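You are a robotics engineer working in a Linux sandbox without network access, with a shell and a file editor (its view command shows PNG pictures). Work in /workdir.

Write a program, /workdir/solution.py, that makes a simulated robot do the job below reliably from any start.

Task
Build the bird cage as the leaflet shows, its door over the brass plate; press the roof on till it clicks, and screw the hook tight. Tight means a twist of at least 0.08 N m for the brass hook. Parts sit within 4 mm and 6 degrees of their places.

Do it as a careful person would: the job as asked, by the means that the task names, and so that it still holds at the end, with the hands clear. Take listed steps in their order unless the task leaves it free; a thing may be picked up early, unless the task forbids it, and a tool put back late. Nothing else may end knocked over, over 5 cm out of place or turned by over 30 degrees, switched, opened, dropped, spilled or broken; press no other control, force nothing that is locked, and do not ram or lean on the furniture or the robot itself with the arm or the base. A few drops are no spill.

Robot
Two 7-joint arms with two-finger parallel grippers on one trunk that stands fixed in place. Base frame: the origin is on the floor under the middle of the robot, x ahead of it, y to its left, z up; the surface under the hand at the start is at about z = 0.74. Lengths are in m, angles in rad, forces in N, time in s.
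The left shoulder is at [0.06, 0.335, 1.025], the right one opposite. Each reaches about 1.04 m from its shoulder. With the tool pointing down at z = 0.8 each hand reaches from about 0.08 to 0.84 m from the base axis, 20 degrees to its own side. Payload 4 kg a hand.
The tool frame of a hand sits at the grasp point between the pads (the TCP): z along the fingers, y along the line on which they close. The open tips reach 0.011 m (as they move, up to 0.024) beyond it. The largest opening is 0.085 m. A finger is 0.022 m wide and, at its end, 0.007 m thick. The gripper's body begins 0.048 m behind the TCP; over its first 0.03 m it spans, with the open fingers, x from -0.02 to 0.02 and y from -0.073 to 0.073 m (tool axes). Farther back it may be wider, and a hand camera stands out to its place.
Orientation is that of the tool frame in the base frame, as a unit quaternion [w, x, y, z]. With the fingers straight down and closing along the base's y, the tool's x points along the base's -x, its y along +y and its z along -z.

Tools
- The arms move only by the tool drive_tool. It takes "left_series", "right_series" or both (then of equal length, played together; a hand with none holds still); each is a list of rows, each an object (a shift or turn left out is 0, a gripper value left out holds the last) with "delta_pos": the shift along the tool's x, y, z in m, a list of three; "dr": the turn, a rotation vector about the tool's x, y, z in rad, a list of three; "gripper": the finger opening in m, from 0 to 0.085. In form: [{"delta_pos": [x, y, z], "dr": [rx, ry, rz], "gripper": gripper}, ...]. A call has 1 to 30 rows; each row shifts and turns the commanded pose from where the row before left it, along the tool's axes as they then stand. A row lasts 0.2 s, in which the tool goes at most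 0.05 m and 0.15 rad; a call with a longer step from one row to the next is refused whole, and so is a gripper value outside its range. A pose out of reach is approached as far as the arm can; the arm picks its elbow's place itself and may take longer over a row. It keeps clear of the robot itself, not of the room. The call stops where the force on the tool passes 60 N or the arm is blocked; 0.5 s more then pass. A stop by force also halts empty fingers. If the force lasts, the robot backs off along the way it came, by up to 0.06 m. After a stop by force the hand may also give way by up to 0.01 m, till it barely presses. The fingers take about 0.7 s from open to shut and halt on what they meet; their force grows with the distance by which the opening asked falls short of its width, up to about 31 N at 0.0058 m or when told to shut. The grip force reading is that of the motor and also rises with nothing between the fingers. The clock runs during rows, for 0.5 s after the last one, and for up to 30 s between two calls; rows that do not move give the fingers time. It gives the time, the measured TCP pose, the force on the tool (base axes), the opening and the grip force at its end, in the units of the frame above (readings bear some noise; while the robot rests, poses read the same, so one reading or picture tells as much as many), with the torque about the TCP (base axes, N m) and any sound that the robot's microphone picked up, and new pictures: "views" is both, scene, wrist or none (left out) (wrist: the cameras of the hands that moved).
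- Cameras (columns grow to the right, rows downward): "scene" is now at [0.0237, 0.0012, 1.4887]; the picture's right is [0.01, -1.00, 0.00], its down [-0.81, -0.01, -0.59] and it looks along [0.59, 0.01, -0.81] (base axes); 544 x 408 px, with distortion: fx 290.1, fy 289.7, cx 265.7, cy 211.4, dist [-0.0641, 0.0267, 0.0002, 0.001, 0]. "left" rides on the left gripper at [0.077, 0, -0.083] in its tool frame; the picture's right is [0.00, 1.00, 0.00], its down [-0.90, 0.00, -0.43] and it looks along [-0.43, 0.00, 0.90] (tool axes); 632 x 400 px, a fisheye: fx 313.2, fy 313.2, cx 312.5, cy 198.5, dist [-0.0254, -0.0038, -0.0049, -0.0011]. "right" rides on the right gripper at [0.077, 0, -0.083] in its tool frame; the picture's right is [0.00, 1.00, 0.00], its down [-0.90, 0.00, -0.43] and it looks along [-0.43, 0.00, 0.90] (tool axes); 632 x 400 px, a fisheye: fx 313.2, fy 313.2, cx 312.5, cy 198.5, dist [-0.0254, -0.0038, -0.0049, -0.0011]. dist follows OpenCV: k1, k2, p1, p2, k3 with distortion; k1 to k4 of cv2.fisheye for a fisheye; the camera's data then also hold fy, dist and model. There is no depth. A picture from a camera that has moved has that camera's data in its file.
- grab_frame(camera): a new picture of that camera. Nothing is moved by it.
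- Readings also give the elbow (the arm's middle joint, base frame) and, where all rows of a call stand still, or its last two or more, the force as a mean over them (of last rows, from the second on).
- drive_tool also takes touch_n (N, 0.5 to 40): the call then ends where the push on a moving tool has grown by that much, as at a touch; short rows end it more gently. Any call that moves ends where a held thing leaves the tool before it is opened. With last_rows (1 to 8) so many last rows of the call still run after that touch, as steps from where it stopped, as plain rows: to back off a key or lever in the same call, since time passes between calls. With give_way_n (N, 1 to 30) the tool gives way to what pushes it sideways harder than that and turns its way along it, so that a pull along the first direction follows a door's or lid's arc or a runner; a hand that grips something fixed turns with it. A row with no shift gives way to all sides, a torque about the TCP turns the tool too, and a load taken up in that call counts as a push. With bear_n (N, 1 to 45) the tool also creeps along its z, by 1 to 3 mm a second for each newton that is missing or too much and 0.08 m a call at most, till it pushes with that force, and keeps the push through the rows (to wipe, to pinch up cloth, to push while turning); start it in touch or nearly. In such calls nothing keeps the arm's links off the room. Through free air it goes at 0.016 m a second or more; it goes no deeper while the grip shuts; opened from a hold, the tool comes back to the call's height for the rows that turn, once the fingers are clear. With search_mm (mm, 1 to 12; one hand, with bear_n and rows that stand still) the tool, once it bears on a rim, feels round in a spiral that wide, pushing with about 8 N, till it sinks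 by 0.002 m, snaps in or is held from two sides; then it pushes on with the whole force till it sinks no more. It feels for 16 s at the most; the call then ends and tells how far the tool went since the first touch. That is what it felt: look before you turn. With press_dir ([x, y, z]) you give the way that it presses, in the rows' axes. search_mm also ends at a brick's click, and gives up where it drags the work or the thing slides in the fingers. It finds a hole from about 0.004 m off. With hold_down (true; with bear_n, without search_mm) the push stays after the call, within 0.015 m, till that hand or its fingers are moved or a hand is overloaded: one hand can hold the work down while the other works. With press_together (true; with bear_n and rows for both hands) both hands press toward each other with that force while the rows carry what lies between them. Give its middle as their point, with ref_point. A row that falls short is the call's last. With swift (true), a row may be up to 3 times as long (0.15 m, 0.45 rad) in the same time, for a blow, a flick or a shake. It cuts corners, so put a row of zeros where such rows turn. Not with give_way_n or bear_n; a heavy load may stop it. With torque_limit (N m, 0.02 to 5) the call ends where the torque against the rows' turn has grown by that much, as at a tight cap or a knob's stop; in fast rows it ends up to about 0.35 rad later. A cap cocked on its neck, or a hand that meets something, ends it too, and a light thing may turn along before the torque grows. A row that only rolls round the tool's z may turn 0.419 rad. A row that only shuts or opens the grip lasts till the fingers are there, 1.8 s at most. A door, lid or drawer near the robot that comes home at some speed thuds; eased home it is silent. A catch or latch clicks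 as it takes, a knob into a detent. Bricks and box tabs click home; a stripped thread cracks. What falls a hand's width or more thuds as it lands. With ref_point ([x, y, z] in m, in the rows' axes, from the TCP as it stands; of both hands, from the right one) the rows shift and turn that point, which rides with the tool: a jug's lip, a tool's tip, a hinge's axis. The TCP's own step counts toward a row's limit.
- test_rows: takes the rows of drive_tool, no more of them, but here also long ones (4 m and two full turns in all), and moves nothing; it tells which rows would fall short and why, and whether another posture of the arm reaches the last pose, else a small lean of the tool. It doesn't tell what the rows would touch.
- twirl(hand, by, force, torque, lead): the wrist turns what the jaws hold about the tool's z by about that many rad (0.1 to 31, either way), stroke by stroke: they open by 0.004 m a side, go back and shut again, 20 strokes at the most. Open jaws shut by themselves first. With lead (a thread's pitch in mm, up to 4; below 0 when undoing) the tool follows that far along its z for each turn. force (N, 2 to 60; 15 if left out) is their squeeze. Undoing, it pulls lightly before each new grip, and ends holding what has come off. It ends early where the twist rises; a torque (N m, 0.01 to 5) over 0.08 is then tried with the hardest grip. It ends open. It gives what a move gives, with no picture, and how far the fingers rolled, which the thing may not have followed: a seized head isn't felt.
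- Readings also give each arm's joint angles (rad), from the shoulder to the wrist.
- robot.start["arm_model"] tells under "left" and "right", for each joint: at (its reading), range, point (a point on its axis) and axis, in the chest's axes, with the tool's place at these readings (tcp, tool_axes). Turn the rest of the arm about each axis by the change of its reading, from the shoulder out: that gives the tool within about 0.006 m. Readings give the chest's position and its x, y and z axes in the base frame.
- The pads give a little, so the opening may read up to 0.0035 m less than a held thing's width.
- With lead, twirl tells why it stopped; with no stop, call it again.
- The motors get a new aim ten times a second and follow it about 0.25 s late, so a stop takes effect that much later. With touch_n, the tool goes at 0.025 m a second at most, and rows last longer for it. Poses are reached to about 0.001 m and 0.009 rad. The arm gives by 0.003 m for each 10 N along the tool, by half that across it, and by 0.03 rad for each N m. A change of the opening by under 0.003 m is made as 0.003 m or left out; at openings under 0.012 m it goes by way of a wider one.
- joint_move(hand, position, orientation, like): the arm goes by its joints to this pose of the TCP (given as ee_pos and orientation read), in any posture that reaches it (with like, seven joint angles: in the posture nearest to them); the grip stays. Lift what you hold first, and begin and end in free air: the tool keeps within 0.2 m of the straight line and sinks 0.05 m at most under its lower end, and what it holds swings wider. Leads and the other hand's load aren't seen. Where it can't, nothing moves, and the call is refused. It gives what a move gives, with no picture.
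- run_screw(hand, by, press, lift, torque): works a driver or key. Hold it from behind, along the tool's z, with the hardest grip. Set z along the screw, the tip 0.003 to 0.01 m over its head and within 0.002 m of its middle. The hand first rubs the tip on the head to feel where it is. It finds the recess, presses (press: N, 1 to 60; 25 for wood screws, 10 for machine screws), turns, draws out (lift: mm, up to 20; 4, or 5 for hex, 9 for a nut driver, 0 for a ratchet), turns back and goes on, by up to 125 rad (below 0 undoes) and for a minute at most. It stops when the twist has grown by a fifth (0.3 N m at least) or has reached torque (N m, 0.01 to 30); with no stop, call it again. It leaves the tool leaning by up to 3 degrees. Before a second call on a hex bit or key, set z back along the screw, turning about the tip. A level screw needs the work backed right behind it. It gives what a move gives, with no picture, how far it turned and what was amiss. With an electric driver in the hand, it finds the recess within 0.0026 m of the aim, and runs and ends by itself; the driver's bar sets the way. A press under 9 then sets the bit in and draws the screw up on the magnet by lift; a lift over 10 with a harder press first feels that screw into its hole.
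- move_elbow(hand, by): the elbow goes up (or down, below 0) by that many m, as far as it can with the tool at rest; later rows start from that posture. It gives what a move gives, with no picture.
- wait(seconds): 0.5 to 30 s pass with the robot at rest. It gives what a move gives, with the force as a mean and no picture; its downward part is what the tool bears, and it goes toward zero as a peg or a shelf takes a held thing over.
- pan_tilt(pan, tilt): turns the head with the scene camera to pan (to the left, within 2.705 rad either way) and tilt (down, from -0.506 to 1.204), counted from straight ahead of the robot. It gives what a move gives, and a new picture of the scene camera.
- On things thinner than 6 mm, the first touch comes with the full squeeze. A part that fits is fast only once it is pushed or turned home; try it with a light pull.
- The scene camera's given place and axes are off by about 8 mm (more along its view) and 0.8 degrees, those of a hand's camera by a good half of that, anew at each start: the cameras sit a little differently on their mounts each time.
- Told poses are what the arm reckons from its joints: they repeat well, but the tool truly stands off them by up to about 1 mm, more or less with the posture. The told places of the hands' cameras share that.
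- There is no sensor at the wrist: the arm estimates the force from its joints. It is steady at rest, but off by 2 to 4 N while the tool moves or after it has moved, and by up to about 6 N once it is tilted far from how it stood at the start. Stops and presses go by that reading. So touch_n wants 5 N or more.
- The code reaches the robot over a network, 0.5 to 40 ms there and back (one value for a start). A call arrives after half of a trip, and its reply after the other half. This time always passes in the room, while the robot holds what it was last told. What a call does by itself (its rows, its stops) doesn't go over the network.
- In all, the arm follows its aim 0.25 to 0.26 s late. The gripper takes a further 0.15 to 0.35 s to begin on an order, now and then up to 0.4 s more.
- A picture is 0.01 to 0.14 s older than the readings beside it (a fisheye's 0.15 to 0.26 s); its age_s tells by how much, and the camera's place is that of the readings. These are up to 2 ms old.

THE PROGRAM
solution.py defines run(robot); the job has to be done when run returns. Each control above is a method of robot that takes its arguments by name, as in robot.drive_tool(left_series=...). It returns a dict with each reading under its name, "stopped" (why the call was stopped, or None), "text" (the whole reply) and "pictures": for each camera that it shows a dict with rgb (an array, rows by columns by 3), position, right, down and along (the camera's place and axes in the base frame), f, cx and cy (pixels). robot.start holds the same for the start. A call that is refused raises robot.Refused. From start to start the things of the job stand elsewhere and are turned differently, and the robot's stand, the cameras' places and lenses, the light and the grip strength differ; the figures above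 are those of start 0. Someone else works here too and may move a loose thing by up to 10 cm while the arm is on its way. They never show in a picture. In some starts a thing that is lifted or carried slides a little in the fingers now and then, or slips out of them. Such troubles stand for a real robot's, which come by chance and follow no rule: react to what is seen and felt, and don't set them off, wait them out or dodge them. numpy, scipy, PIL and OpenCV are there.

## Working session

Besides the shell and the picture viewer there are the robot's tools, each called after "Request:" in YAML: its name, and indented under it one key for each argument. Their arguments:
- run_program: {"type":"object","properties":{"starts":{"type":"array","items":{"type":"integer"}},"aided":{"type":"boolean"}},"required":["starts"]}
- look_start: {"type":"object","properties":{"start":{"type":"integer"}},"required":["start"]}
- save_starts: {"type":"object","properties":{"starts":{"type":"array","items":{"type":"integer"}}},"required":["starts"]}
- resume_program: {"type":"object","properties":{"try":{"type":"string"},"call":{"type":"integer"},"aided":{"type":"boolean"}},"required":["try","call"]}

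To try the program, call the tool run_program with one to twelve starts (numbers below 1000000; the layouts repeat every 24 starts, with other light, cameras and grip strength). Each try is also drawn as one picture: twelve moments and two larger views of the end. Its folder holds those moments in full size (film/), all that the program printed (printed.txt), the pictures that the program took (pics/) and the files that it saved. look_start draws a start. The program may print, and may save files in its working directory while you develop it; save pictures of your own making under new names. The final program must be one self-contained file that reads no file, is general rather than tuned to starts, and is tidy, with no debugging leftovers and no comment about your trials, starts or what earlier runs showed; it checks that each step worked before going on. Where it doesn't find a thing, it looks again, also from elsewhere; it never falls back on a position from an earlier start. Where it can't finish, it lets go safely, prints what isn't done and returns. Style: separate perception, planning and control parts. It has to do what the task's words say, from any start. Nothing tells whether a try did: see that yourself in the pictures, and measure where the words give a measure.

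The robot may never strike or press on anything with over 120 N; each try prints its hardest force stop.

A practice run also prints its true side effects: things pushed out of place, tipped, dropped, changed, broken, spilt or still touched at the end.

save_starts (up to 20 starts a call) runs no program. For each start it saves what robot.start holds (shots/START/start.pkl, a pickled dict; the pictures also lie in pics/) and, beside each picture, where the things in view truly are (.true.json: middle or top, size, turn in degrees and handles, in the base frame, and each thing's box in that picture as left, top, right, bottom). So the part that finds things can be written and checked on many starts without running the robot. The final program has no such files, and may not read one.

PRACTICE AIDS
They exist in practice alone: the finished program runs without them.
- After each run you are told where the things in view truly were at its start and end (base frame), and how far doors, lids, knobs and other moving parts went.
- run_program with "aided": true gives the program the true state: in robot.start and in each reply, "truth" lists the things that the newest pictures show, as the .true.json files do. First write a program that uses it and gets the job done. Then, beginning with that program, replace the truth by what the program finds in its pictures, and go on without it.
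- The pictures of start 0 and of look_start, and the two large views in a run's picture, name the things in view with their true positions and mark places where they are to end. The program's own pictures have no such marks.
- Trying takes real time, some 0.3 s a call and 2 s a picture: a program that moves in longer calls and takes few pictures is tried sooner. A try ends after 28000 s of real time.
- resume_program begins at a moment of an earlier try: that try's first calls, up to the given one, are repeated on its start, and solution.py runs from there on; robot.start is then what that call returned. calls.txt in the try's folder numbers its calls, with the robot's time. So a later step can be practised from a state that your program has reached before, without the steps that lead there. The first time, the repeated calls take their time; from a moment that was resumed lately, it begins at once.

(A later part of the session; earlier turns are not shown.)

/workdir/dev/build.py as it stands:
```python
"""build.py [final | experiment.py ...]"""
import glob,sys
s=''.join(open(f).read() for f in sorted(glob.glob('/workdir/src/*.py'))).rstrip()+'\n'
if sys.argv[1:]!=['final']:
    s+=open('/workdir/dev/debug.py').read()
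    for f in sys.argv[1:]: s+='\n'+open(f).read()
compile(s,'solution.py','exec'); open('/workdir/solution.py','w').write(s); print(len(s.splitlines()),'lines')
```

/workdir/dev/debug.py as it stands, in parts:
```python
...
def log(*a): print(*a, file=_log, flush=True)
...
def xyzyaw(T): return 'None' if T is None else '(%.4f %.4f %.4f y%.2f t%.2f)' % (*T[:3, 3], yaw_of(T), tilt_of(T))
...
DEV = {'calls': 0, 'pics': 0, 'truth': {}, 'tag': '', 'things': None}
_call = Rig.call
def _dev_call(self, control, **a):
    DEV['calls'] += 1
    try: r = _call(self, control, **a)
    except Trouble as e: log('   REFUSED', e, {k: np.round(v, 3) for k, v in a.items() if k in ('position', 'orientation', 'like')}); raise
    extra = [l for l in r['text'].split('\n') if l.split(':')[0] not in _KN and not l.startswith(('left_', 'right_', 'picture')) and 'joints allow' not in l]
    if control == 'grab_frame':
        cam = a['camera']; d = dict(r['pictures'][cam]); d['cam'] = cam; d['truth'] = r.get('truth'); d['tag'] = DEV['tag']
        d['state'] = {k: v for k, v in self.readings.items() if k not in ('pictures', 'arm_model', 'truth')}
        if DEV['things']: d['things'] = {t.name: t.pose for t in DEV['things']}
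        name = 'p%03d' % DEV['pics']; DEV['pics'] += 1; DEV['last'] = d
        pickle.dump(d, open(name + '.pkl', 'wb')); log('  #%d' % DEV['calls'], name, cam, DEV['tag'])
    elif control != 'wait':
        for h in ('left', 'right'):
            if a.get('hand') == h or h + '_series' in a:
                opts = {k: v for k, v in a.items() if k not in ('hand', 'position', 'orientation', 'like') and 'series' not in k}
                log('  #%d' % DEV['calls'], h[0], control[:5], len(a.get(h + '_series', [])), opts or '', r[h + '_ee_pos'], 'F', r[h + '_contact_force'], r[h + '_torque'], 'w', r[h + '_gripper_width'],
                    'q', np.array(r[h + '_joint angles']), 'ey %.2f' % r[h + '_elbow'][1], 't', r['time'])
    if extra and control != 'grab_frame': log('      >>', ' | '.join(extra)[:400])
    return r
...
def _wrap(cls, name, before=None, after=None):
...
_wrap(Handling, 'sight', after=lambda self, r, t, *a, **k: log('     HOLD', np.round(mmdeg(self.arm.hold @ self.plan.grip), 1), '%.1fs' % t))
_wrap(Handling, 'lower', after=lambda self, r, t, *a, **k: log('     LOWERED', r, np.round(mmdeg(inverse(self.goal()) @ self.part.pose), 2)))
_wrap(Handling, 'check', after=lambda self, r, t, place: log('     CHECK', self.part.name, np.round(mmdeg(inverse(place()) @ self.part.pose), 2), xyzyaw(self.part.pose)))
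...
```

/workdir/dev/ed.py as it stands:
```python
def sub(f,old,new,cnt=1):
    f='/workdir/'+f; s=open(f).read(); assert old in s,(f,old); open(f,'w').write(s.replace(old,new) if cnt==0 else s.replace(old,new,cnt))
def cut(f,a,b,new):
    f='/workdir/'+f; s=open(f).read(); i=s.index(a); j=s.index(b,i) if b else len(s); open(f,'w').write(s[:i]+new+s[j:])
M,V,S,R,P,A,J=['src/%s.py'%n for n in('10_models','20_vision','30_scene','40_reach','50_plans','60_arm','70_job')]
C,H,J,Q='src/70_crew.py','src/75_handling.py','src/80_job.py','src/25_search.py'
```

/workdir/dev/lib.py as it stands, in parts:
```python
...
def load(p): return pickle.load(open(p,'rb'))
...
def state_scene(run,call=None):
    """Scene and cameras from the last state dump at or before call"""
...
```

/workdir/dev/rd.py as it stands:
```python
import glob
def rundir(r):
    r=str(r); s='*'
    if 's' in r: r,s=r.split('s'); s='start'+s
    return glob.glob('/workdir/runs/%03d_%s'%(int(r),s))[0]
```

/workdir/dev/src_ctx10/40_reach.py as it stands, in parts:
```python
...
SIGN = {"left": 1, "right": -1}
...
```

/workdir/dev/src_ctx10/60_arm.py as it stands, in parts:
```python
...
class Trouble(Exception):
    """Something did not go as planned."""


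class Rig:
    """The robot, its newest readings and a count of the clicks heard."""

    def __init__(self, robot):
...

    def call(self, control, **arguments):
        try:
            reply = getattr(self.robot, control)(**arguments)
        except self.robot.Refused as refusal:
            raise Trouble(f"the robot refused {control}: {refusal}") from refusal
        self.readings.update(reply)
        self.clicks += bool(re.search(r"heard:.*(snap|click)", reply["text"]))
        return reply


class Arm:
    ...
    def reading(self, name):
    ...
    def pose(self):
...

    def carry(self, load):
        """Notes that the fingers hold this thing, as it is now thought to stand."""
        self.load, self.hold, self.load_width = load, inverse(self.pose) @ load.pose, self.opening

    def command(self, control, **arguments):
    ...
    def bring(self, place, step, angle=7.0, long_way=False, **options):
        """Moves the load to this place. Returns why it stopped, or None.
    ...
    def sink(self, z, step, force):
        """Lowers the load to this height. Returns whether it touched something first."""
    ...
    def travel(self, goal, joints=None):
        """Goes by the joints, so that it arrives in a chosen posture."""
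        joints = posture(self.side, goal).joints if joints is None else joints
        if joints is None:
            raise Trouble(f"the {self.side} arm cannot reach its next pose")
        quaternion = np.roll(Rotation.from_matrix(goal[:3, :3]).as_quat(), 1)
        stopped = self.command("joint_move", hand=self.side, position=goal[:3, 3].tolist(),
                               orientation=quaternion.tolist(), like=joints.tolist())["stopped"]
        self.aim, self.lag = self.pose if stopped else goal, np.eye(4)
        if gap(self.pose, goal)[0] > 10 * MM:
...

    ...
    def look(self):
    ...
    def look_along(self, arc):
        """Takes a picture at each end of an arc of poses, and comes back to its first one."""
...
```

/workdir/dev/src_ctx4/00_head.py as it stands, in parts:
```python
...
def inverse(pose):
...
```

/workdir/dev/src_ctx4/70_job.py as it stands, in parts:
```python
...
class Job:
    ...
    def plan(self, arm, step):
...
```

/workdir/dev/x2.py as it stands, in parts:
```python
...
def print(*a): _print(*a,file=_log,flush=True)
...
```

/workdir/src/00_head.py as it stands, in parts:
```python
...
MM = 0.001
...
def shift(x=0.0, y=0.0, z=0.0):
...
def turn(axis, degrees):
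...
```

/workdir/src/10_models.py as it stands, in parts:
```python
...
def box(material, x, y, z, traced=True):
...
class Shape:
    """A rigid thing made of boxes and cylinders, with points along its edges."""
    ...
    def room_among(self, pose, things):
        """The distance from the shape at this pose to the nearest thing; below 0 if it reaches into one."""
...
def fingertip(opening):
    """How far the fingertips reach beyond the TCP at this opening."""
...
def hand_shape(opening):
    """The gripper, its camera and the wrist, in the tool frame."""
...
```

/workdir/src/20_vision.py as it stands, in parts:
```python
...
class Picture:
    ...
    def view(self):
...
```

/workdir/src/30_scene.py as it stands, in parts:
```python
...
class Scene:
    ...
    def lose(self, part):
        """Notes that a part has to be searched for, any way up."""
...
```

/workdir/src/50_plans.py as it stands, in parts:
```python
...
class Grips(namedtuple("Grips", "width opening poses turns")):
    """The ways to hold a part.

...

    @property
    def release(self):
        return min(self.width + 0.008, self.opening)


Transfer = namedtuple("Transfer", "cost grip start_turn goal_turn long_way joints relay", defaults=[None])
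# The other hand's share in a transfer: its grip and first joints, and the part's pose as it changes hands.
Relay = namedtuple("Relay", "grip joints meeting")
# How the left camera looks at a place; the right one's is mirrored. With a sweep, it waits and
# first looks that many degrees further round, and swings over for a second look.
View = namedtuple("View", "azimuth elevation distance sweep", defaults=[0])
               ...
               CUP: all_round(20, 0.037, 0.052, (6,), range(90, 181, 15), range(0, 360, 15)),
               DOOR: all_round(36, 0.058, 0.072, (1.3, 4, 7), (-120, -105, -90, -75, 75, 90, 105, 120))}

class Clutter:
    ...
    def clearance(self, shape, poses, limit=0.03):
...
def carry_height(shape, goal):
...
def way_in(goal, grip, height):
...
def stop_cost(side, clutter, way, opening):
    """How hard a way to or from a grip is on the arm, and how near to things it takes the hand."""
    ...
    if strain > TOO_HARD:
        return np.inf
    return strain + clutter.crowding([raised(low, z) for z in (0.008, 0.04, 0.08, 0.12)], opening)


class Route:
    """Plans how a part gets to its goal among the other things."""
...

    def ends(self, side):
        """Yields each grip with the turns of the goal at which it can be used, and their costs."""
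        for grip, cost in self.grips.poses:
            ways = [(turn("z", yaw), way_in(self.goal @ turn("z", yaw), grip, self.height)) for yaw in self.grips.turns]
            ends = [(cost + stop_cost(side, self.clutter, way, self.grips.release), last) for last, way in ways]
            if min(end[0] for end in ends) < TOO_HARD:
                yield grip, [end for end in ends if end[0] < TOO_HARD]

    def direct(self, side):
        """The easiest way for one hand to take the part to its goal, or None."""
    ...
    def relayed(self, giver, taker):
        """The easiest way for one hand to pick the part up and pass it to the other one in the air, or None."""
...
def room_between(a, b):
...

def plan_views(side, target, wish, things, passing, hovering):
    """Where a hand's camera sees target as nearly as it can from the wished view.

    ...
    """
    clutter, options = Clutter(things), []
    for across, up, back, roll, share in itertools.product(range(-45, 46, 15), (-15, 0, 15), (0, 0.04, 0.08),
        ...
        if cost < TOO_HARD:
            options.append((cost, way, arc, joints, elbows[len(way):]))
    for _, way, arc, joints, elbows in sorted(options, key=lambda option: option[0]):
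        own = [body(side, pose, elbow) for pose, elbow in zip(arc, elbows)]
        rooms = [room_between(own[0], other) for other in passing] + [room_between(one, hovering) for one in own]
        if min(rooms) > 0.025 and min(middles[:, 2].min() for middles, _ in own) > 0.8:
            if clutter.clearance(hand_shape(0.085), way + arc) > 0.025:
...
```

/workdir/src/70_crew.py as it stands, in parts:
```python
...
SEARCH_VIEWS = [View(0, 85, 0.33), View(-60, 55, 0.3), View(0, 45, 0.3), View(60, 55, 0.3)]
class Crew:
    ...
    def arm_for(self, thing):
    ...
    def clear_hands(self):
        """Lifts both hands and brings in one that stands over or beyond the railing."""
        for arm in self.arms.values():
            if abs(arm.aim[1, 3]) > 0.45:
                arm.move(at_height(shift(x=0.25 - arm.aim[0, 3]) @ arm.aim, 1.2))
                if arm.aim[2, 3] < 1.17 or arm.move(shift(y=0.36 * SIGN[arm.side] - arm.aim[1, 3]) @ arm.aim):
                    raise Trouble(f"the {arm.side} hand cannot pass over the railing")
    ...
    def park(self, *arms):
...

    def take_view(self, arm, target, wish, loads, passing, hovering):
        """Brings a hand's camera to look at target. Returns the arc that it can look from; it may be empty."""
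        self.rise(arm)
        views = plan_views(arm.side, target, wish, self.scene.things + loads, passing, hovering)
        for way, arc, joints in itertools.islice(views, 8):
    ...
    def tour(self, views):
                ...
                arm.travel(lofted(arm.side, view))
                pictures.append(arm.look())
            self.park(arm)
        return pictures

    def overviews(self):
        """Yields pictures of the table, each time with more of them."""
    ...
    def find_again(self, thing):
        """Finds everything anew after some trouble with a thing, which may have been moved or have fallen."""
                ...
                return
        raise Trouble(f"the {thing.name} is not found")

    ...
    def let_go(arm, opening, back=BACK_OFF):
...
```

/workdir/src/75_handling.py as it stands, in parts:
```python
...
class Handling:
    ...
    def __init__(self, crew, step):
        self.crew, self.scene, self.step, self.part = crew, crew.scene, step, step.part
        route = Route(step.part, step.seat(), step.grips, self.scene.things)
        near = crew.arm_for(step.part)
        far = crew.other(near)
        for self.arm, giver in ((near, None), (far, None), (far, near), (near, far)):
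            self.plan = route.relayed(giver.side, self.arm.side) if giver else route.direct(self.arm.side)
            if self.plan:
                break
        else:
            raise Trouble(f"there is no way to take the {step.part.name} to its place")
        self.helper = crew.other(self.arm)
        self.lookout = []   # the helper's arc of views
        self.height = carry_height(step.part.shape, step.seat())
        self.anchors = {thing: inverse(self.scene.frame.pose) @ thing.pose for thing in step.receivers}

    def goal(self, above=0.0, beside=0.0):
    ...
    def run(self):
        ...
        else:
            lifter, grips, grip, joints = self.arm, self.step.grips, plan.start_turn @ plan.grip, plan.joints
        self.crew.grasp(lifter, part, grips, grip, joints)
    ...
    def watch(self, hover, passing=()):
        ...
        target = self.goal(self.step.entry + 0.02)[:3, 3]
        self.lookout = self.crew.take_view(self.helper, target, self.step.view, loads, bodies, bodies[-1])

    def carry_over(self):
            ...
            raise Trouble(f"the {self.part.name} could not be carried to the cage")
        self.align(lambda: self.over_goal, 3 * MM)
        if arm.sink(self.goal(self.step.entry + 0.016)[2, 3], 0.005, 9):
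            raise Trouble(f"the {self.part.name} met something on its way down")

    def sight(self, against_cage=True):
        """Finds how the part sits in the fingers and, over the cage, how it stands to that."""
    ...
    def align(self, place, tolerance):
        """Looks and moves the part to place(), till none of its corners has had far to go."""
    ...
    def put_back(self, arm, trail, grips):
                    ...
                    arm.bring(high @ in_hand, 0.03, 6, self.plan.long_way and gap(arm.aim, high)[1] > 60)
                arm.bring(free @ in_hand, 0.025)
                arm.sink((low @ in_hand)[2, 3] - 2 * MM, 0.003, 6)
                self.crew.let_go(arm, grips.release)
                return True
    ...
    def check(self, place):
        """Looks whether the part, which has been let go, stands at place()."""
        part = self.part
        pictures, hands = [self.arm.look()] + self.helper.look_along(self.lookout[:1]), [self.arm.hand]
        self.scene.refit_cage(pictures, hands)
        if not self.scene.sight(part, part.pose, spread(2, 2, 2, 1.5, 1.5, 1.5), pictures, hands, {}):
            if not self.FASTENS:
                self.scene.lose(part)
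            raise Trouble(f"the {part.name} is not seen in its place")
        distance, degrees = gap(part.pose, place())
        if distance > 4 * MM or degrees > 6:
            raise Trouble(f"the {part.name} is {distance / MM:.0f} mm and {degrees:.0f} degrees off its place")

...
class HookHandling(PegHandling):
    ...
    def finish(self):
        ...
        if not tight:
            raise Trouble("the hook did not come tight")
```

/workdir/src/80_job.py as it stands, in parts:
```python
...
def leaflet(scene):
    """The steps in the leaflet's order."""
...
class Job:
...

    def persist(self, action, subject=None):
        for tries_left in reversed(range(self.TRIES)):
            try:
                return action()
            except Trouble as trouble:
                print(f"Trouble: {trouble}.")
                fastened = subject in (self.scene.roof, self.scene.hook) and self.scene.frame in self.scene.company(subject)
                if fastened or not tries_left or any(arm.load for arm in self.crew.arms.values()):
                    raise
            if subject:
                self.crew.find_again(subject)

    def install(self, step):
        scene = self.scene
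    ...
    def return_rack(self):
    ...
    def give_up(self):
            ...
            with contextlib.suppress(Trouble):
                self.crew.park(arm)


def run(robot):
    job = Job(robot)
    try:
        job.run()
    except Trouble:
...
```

View /workdir/pics/v.png

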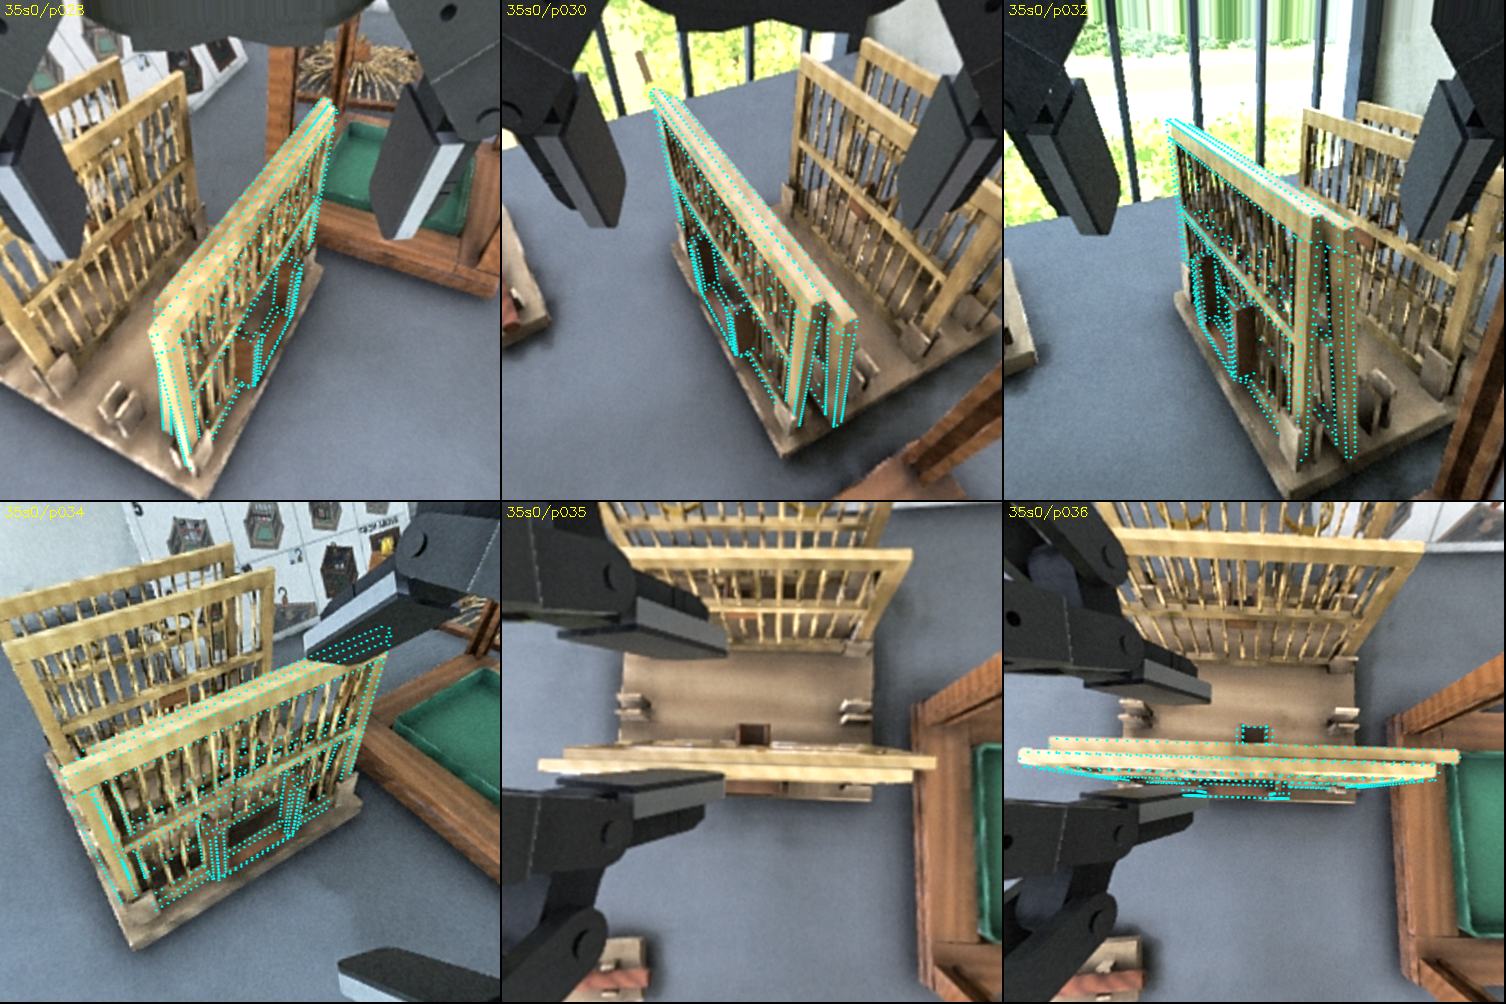

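```bash
cd /workdir; cat > /tmp/e2.py <<'E'
exec(open('dev/ed.py').read())
# --- joint moves are asked for again when refused
sub(A,'''        stopped = self.command("joint_move", hand=self.side, position=goal[:3, 3].tolist(),
                               orientation=quaternion.tolist(), like=joints.tolist())["stopped"]
''','''        stopped = self.command("joint_move", tries=3, hand=self.side, position=goal[:3, 3].tolist(),
                               orientation=quaternion.tolist(), like=joints.tolist())["stopped"]
''')
cut(A,'    def call(self, control','        self.readings.update','''    def call(self, control, tries=1, **arguments):
        """More than one try helps where the robot has to search for a way."""
        try:
            reply = getattr(self.robot, control)(**arguments)
        except self.robot.Refused as refusal:
            if tries > 1:
                return self.call(control, tries - 1, **arguments)
            raise Trouble(f"the robot refused {control}: {refusal}") from refusal
''')
sub(A,'''    """Something did not go as planned."""
''','''    """Something did not go as planned."""


class Setback(Trouble):
    """A trouble that another try would not mend."""
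''')
sub(A,'''    def carry(self, load):''','''    @property
    def body(self):
        return body(self.side, self.pose, self.reading("elbow"))

    def carry(self, load):''')
# --- views keep clear of the other arm as it stands
cut(P,'def plan_views(','    clutter, options','''def plan_views(side, target, wish, things, bodies):
    """Where a hand's camera sees target as nearly as it can from the wished view.

    bodies are those of the other arm, from where it stands now to where it will hover: the hand
    gets there clear of the first, waits clear of them all and sweeps clear of the last.
    Yields the way there, the arc of the sweep and the joints to begin with, the best first.
    """
''')
sub(P,"options.append((cost, way, arc, joints, elbows[len(way):]))","options.append((cost, way, arc, joints, elbows))")
cut(P,"        own = [body(side, pose, elbow) for pose, elbow in zip(arc, elbows)]","        if min(rooms)",'''        own = [body(side, pose, elbow) for pose, elbow in zip(way + arc, elbows)]
        coming, looking = own[:len(way)], own[len(way):]
        pairs = itertools.chain(*map(itertools.product, (coming, looking[:1], looking), (bodies[:1], bodies, bodies[-1:])))
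        rooms = [room_between(*pair) for pair in pairs]
''')
sub(C,"def take_view(self, arm, target, wish, loads, passing, hovering):","def take_view(self, arm, target, wish, loads=(), bodies=()):")
sub(C,'''        """Brings a hand's camera to look at target. Returns the arc that it can look from; it may be empty."""
''','''        """Brings a hand's camera to look at target, clear of the loads and bodies that the other arm will have.

        Returns the arc that it can look from; it may be empty.
        """
''')
sub(C,"plan_views(arm.side, target, wish, self.scene.things + loads, passing, hovering)","plan_views(arm.side, target, wish, [*self.scene.things, *loads], [self.other(arm).body, *bodies])")
cut(C,'''        for arm in self.arms.values():
            other = self.other(arm)''','''                    pictures.append(arm.look())
            self.park(arm)
        return pictures

    def locate''','''        for arm in self.arms.values():
            for wish in SEARCH_VIEWS:
                if spot[1] * SIGN[arm.side] > -0.27 and self.take_view(arm, spot, wish):
''')
sub(H,"self.step.view, loads, bodies, bodies[-1])","self.step.view, loads, bodies)")
sub(C,'raise Trouble(f"the {thing.name} is not found")','raise Setback(f"the {thing.name} is not found")')
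# --- planner: nothing else between the fingers; more ways to take the door
sub(P,'''                return np.inf
            rise =''','''                return np.inf
            if hand_shape(grips.width).room_among(low, self.things) < -MM:
                return np.inf
            rise =''')
sub(P,"(1.3, 4, 7), (-120, -105, -90, -75, 75, 90, 105, 120))}","(1.3, 4, 7), [*range(-135, -44, 15), *range(45, 136, 15)])}")
sub(P,'''    def ends(self, side):''','''    def end_cost(self, side, grip, goal_turn):
        return stop_cost(side, self.clutter, way_in(self.goal @ goal_turn, grip, self.height), self.grips.release)

    def ends(self, side):''')
cut(P,'''            ways = [(turn("z", yaw), way_in''','''            if min(end[0]''','''            ends = [(cost + self.end_cost(side, grip, turn("z", yaw)), turn("z", yaw)) for yaw in self.grips.turns]
''')
cut(H,"        route = Route(step.part","        self.helper =",'''        near = crew.arm_for(step.part)
        far = crew.other(near)
        wide, narrow = (Route(step.part, step.seat(), step.grips._replace(opening=opening), self.scene.things)
                        for opening in (step.grips.opening, step.grips.release))
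        for self.route, self.arm, giver in ((wide, near, None), (wide, far, None), (narrow, near, None),
                                            (wide, far, near), (wide, near, far)):
            self.plan = self.route.relayed(giver.side, self.arm.side) if giver else self.route.direct(self.arm.side)
            if self.plan:
                break
        else:
            raise Trouble(f"there is no way to take the {step.part.name} to its place")
''')
sub(H,"lifter, grips, grip, joints = self.arm, self.step.grips,","lifter, grips, grip, joints = self.arm, self.route.grips,")
sub(H,"        self.height = carry_height(step.part.shape, step.seat())\n","        self.height = self.route.height\n")
# --- a hold that has turned too far is given up
sub(H,'''        self.align(lambda: self.over_goal, 3 * MM)
''','''        self.align(lambda: self.over_goal, 3 * MM)
        planned, actual = (self.route.end_cost(arm.side, way, self.plan.goal_turn) for way in (grip, inverse(arm.hold)))
        if actual > planned + 6:
            raise Trouble(f"the {self.part.name} has shifted too far in the fingers")
''')
cut(H,"                arm.bring(free @ in_hand, 0.025)","                self.crew.let_go(arm, grips.release)",'''                floor = (low @ in_hand)[2, 3]
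                for aside in (0, 0.8, -0.8, 1.6, -1.6, 2.4, -2.4, 0):
                    arm.bring(free @ in_hand @ shift(y=aside * MM), 0.025)
                    arm.sink(floor - 2 * MM, 0.003, 6)
                    if self.part.pose[2, 3] < floor + 5 * MM:
                        break
''')
cut(J,"    def persist(","    def install",'''    def persist(self, action, subject=None):
        for attempt in range(self.TRIES):
            try:
                if attempt and subject:
                    self.crew.find_again(subject)
                return action()
            except Trouble as trouble:
                print(f"Trouble: {trouble}.")
                if isinstance(trouble, Setback) or any(arm.load for arm in self.crew.arms.values()):
                    raise
        raise Setback("too many tries")

''')
sub(H,'''            if not self.FASTENS:
                self.scene.lose(part)
            raise Trouble(f"the {part.name} is not seen in its place")
''','''            if not self.FASTENS:
                self.scene.lose(part)
            raise fault(f"the {part.name} is not seen in its place")
''')
sub(H,'''        part = self.part
        pictures, hands = [self.arm.look()] + self.helper.look_along(self.lookout[:1])''','''        part, fault = self.part, Setback if self.FASTENS else Trouble
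        pictures, hands = [self.arm.look()] + self.helper.look_along(self.lookout[:1])''')
sub(H,'raise Trouble(f"the {part.name} is {distance','raise fault(f"the {part.name} is {distance')
sub(H,'raise Trouble("the hook did not come tight")','raise Setback("the hook did not come tight")')
sub(J,'''                self.crew.park(arm)

''','''                self.crew.park(arm)
        if self.scene.front in self.scene.holders[self.scene.rack] and not any(arm.load for arm in self.crew.arms.values()):
            with contextlib.suppress(Trouble):
                self.return_rack()
                self.crew.park()

''')
sub('dev/debug.py',"def _dev_call(self, control, **a):\n    DEV['calls'] += 1\n    try: r = _call(self, control, **a)","def _dev_call(self, control, tries=1, **a):\n    DEV['calls'] += 1\n    try: r = _call(self, control, **a)")
sub('dev/debug.py',"if k in ('position', 'orientation', 'like')}); raise\n","if k in ('position', 'orientation', 'like')}); r = e\n    if isinstance(r, Trouble):\n        if tries > 1: return _dev_call(self, control, tries - 1, **a)\n        raise r\n")
sub('dev/debug.py',"_wrap(Handling, 'lower',","_wrap(Route, 'end_cost', after=lambda self, r, t, *a: log('     ENDCOST %.1f' % r) if DEV['tag'].startswith('carry_over') else 0)\n_wrap(Handling, 'lower',")
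E
python3 /tmp/e2.py && python3 dev/build.py && cd dev && cat > t6.py <<'E'
exec(open('/workdir/dev/lib.py').read())
import time
for run,call,name in (('35s7',1100,'door'),('35s0',172,'first side')):
    s,cams=state_scene(run,call); st=[st for st in leaflet(s) if name in st.part.name][0]; print(xyzyaw(st.part.pose))
    R=Route(st.part,st.seat(),st.grips,s.things)
    for k,f in (('l',lambda:R.direct('left')),('r',lambda:R.direct('right')),('lr',lambda:R.relayed('left','right')),('rl',lambda:R.relayed('right','left'))):
        t0=time.time(); p=f(); print(k,None if p is None else p.cost,'%.0fs'%(time.time()-t0))
E
OMP_NUM_THREADS=1 python3 t6.py
```

```text
2463 lines
(0.4922 0.0096 0.7424 y-84.46 t73.66)
l None 0s
r None 0s
lr 4.031973993312752 3s
rl 4.023155722002977 3s
(0.6872 0.2107 0.7577 y-91.71 t8.68)
l 29.300252260503648 0s
r None 0s
lr None 1s
rl None 1s
```

```bash
cd /workdir; cat > /tmp/e3.py <<'E'
exec(open('dev/ed.py').read())
sub(P,'''            if hand_shape(grips.width).room_among(low, self.things) < -MM:
''','''            if self.clutter.clearance(grips.bite, [low]) < -MM:
''')
sub(P,'''        return min(self.width + 0.008, self.opening)
''','''        return min(self.width + 0.008, self.opening)

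    @property
    def bite(self):
        """The space that the pads close on."""
        half, tip = self.opening / 2 / MM, fingertip(self.width) / MM
        return Shape([box("hand", (-11, 11), (-half, half), (tip - 37.5, tip))])
''')
E
python3 /tmp/e3.py && python3 dev/build.py && cd dev && OMP_NUM_THREADS=1 python3 t6.py; cat > t7.py <<'E'
"""normal plans at each install of old runs"""
exec(open('/workdir/dev/lib.py').read())
for run in sys.argv[1].split(','):
    out=[]
    for f in sorted(glob.glob(rundir(run)+'/state_*.pkl'),key=lambda f:int(f.split('_')[-1][:-4])):
        call=int(f.split('_')[-1][:-4]); s,cams=state_scene(run,call); st=leaflet(s)[-load(f)['left']]
        if st.part.pose[2,3]<0: continue
        p=Route(st.part,st.seat(),st.grips,s.things).direct('left' if st.part.pose[1,3]>-.02 else 'right'); out.append('%s %s'%(st.part.name[:8],'-' if p is None else '%.1f'%p.cost))
    print(run,' | '.join(out),flush=True)
E
OMP_NUM_THREADS=1 python3 t7.py 33s2,33s4,33s6,33s9
```

```text
2469 lines
(0.4922 0.0096 0.7424 y-84.46 t73.66)
l None 0s
r None 0s
lr 4.031973993312752 3s
rl 4.023155722002977 3s
(0.6872 0.2107 0.7577 y-91.71 t8.68)
l None 0s
r None 0s
lr None 1s
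rl None 1s
33s2 floor pa 3.4 | first si 7.4 | second s - | back gri 8.5 | first se 8.7 | second s 9.2 | perch 0.8 | front gr 2.4 | sliding  6.1 | roof 1.5 | hook 8.3
33s4 floor pa 3.4 | first si - | second s 2.7 | back gri 10.4 | first se 9.3 | second s 8.2 | perch 0.8 | front gr 12.5 | sliding  4.5 | roof 1.5 | hook 8.3
33s6 floor pa 3.4 | first si 15.4 | second s - | back gri 6.4 | first se 9.3 | second s 6.9 | perch 0.8 | front gr 12.0 | sliding  5.8 | roof 1.5 | hook 8.5
33s9 floor pa 3.4 | first si 1.7 | second s - | back gri 7.0 | first se 9.3 | second s 8.3 | perch 0.7 | front gr 1.1 | sliding  6.3 | roof 1.5 | hook 7.8
```

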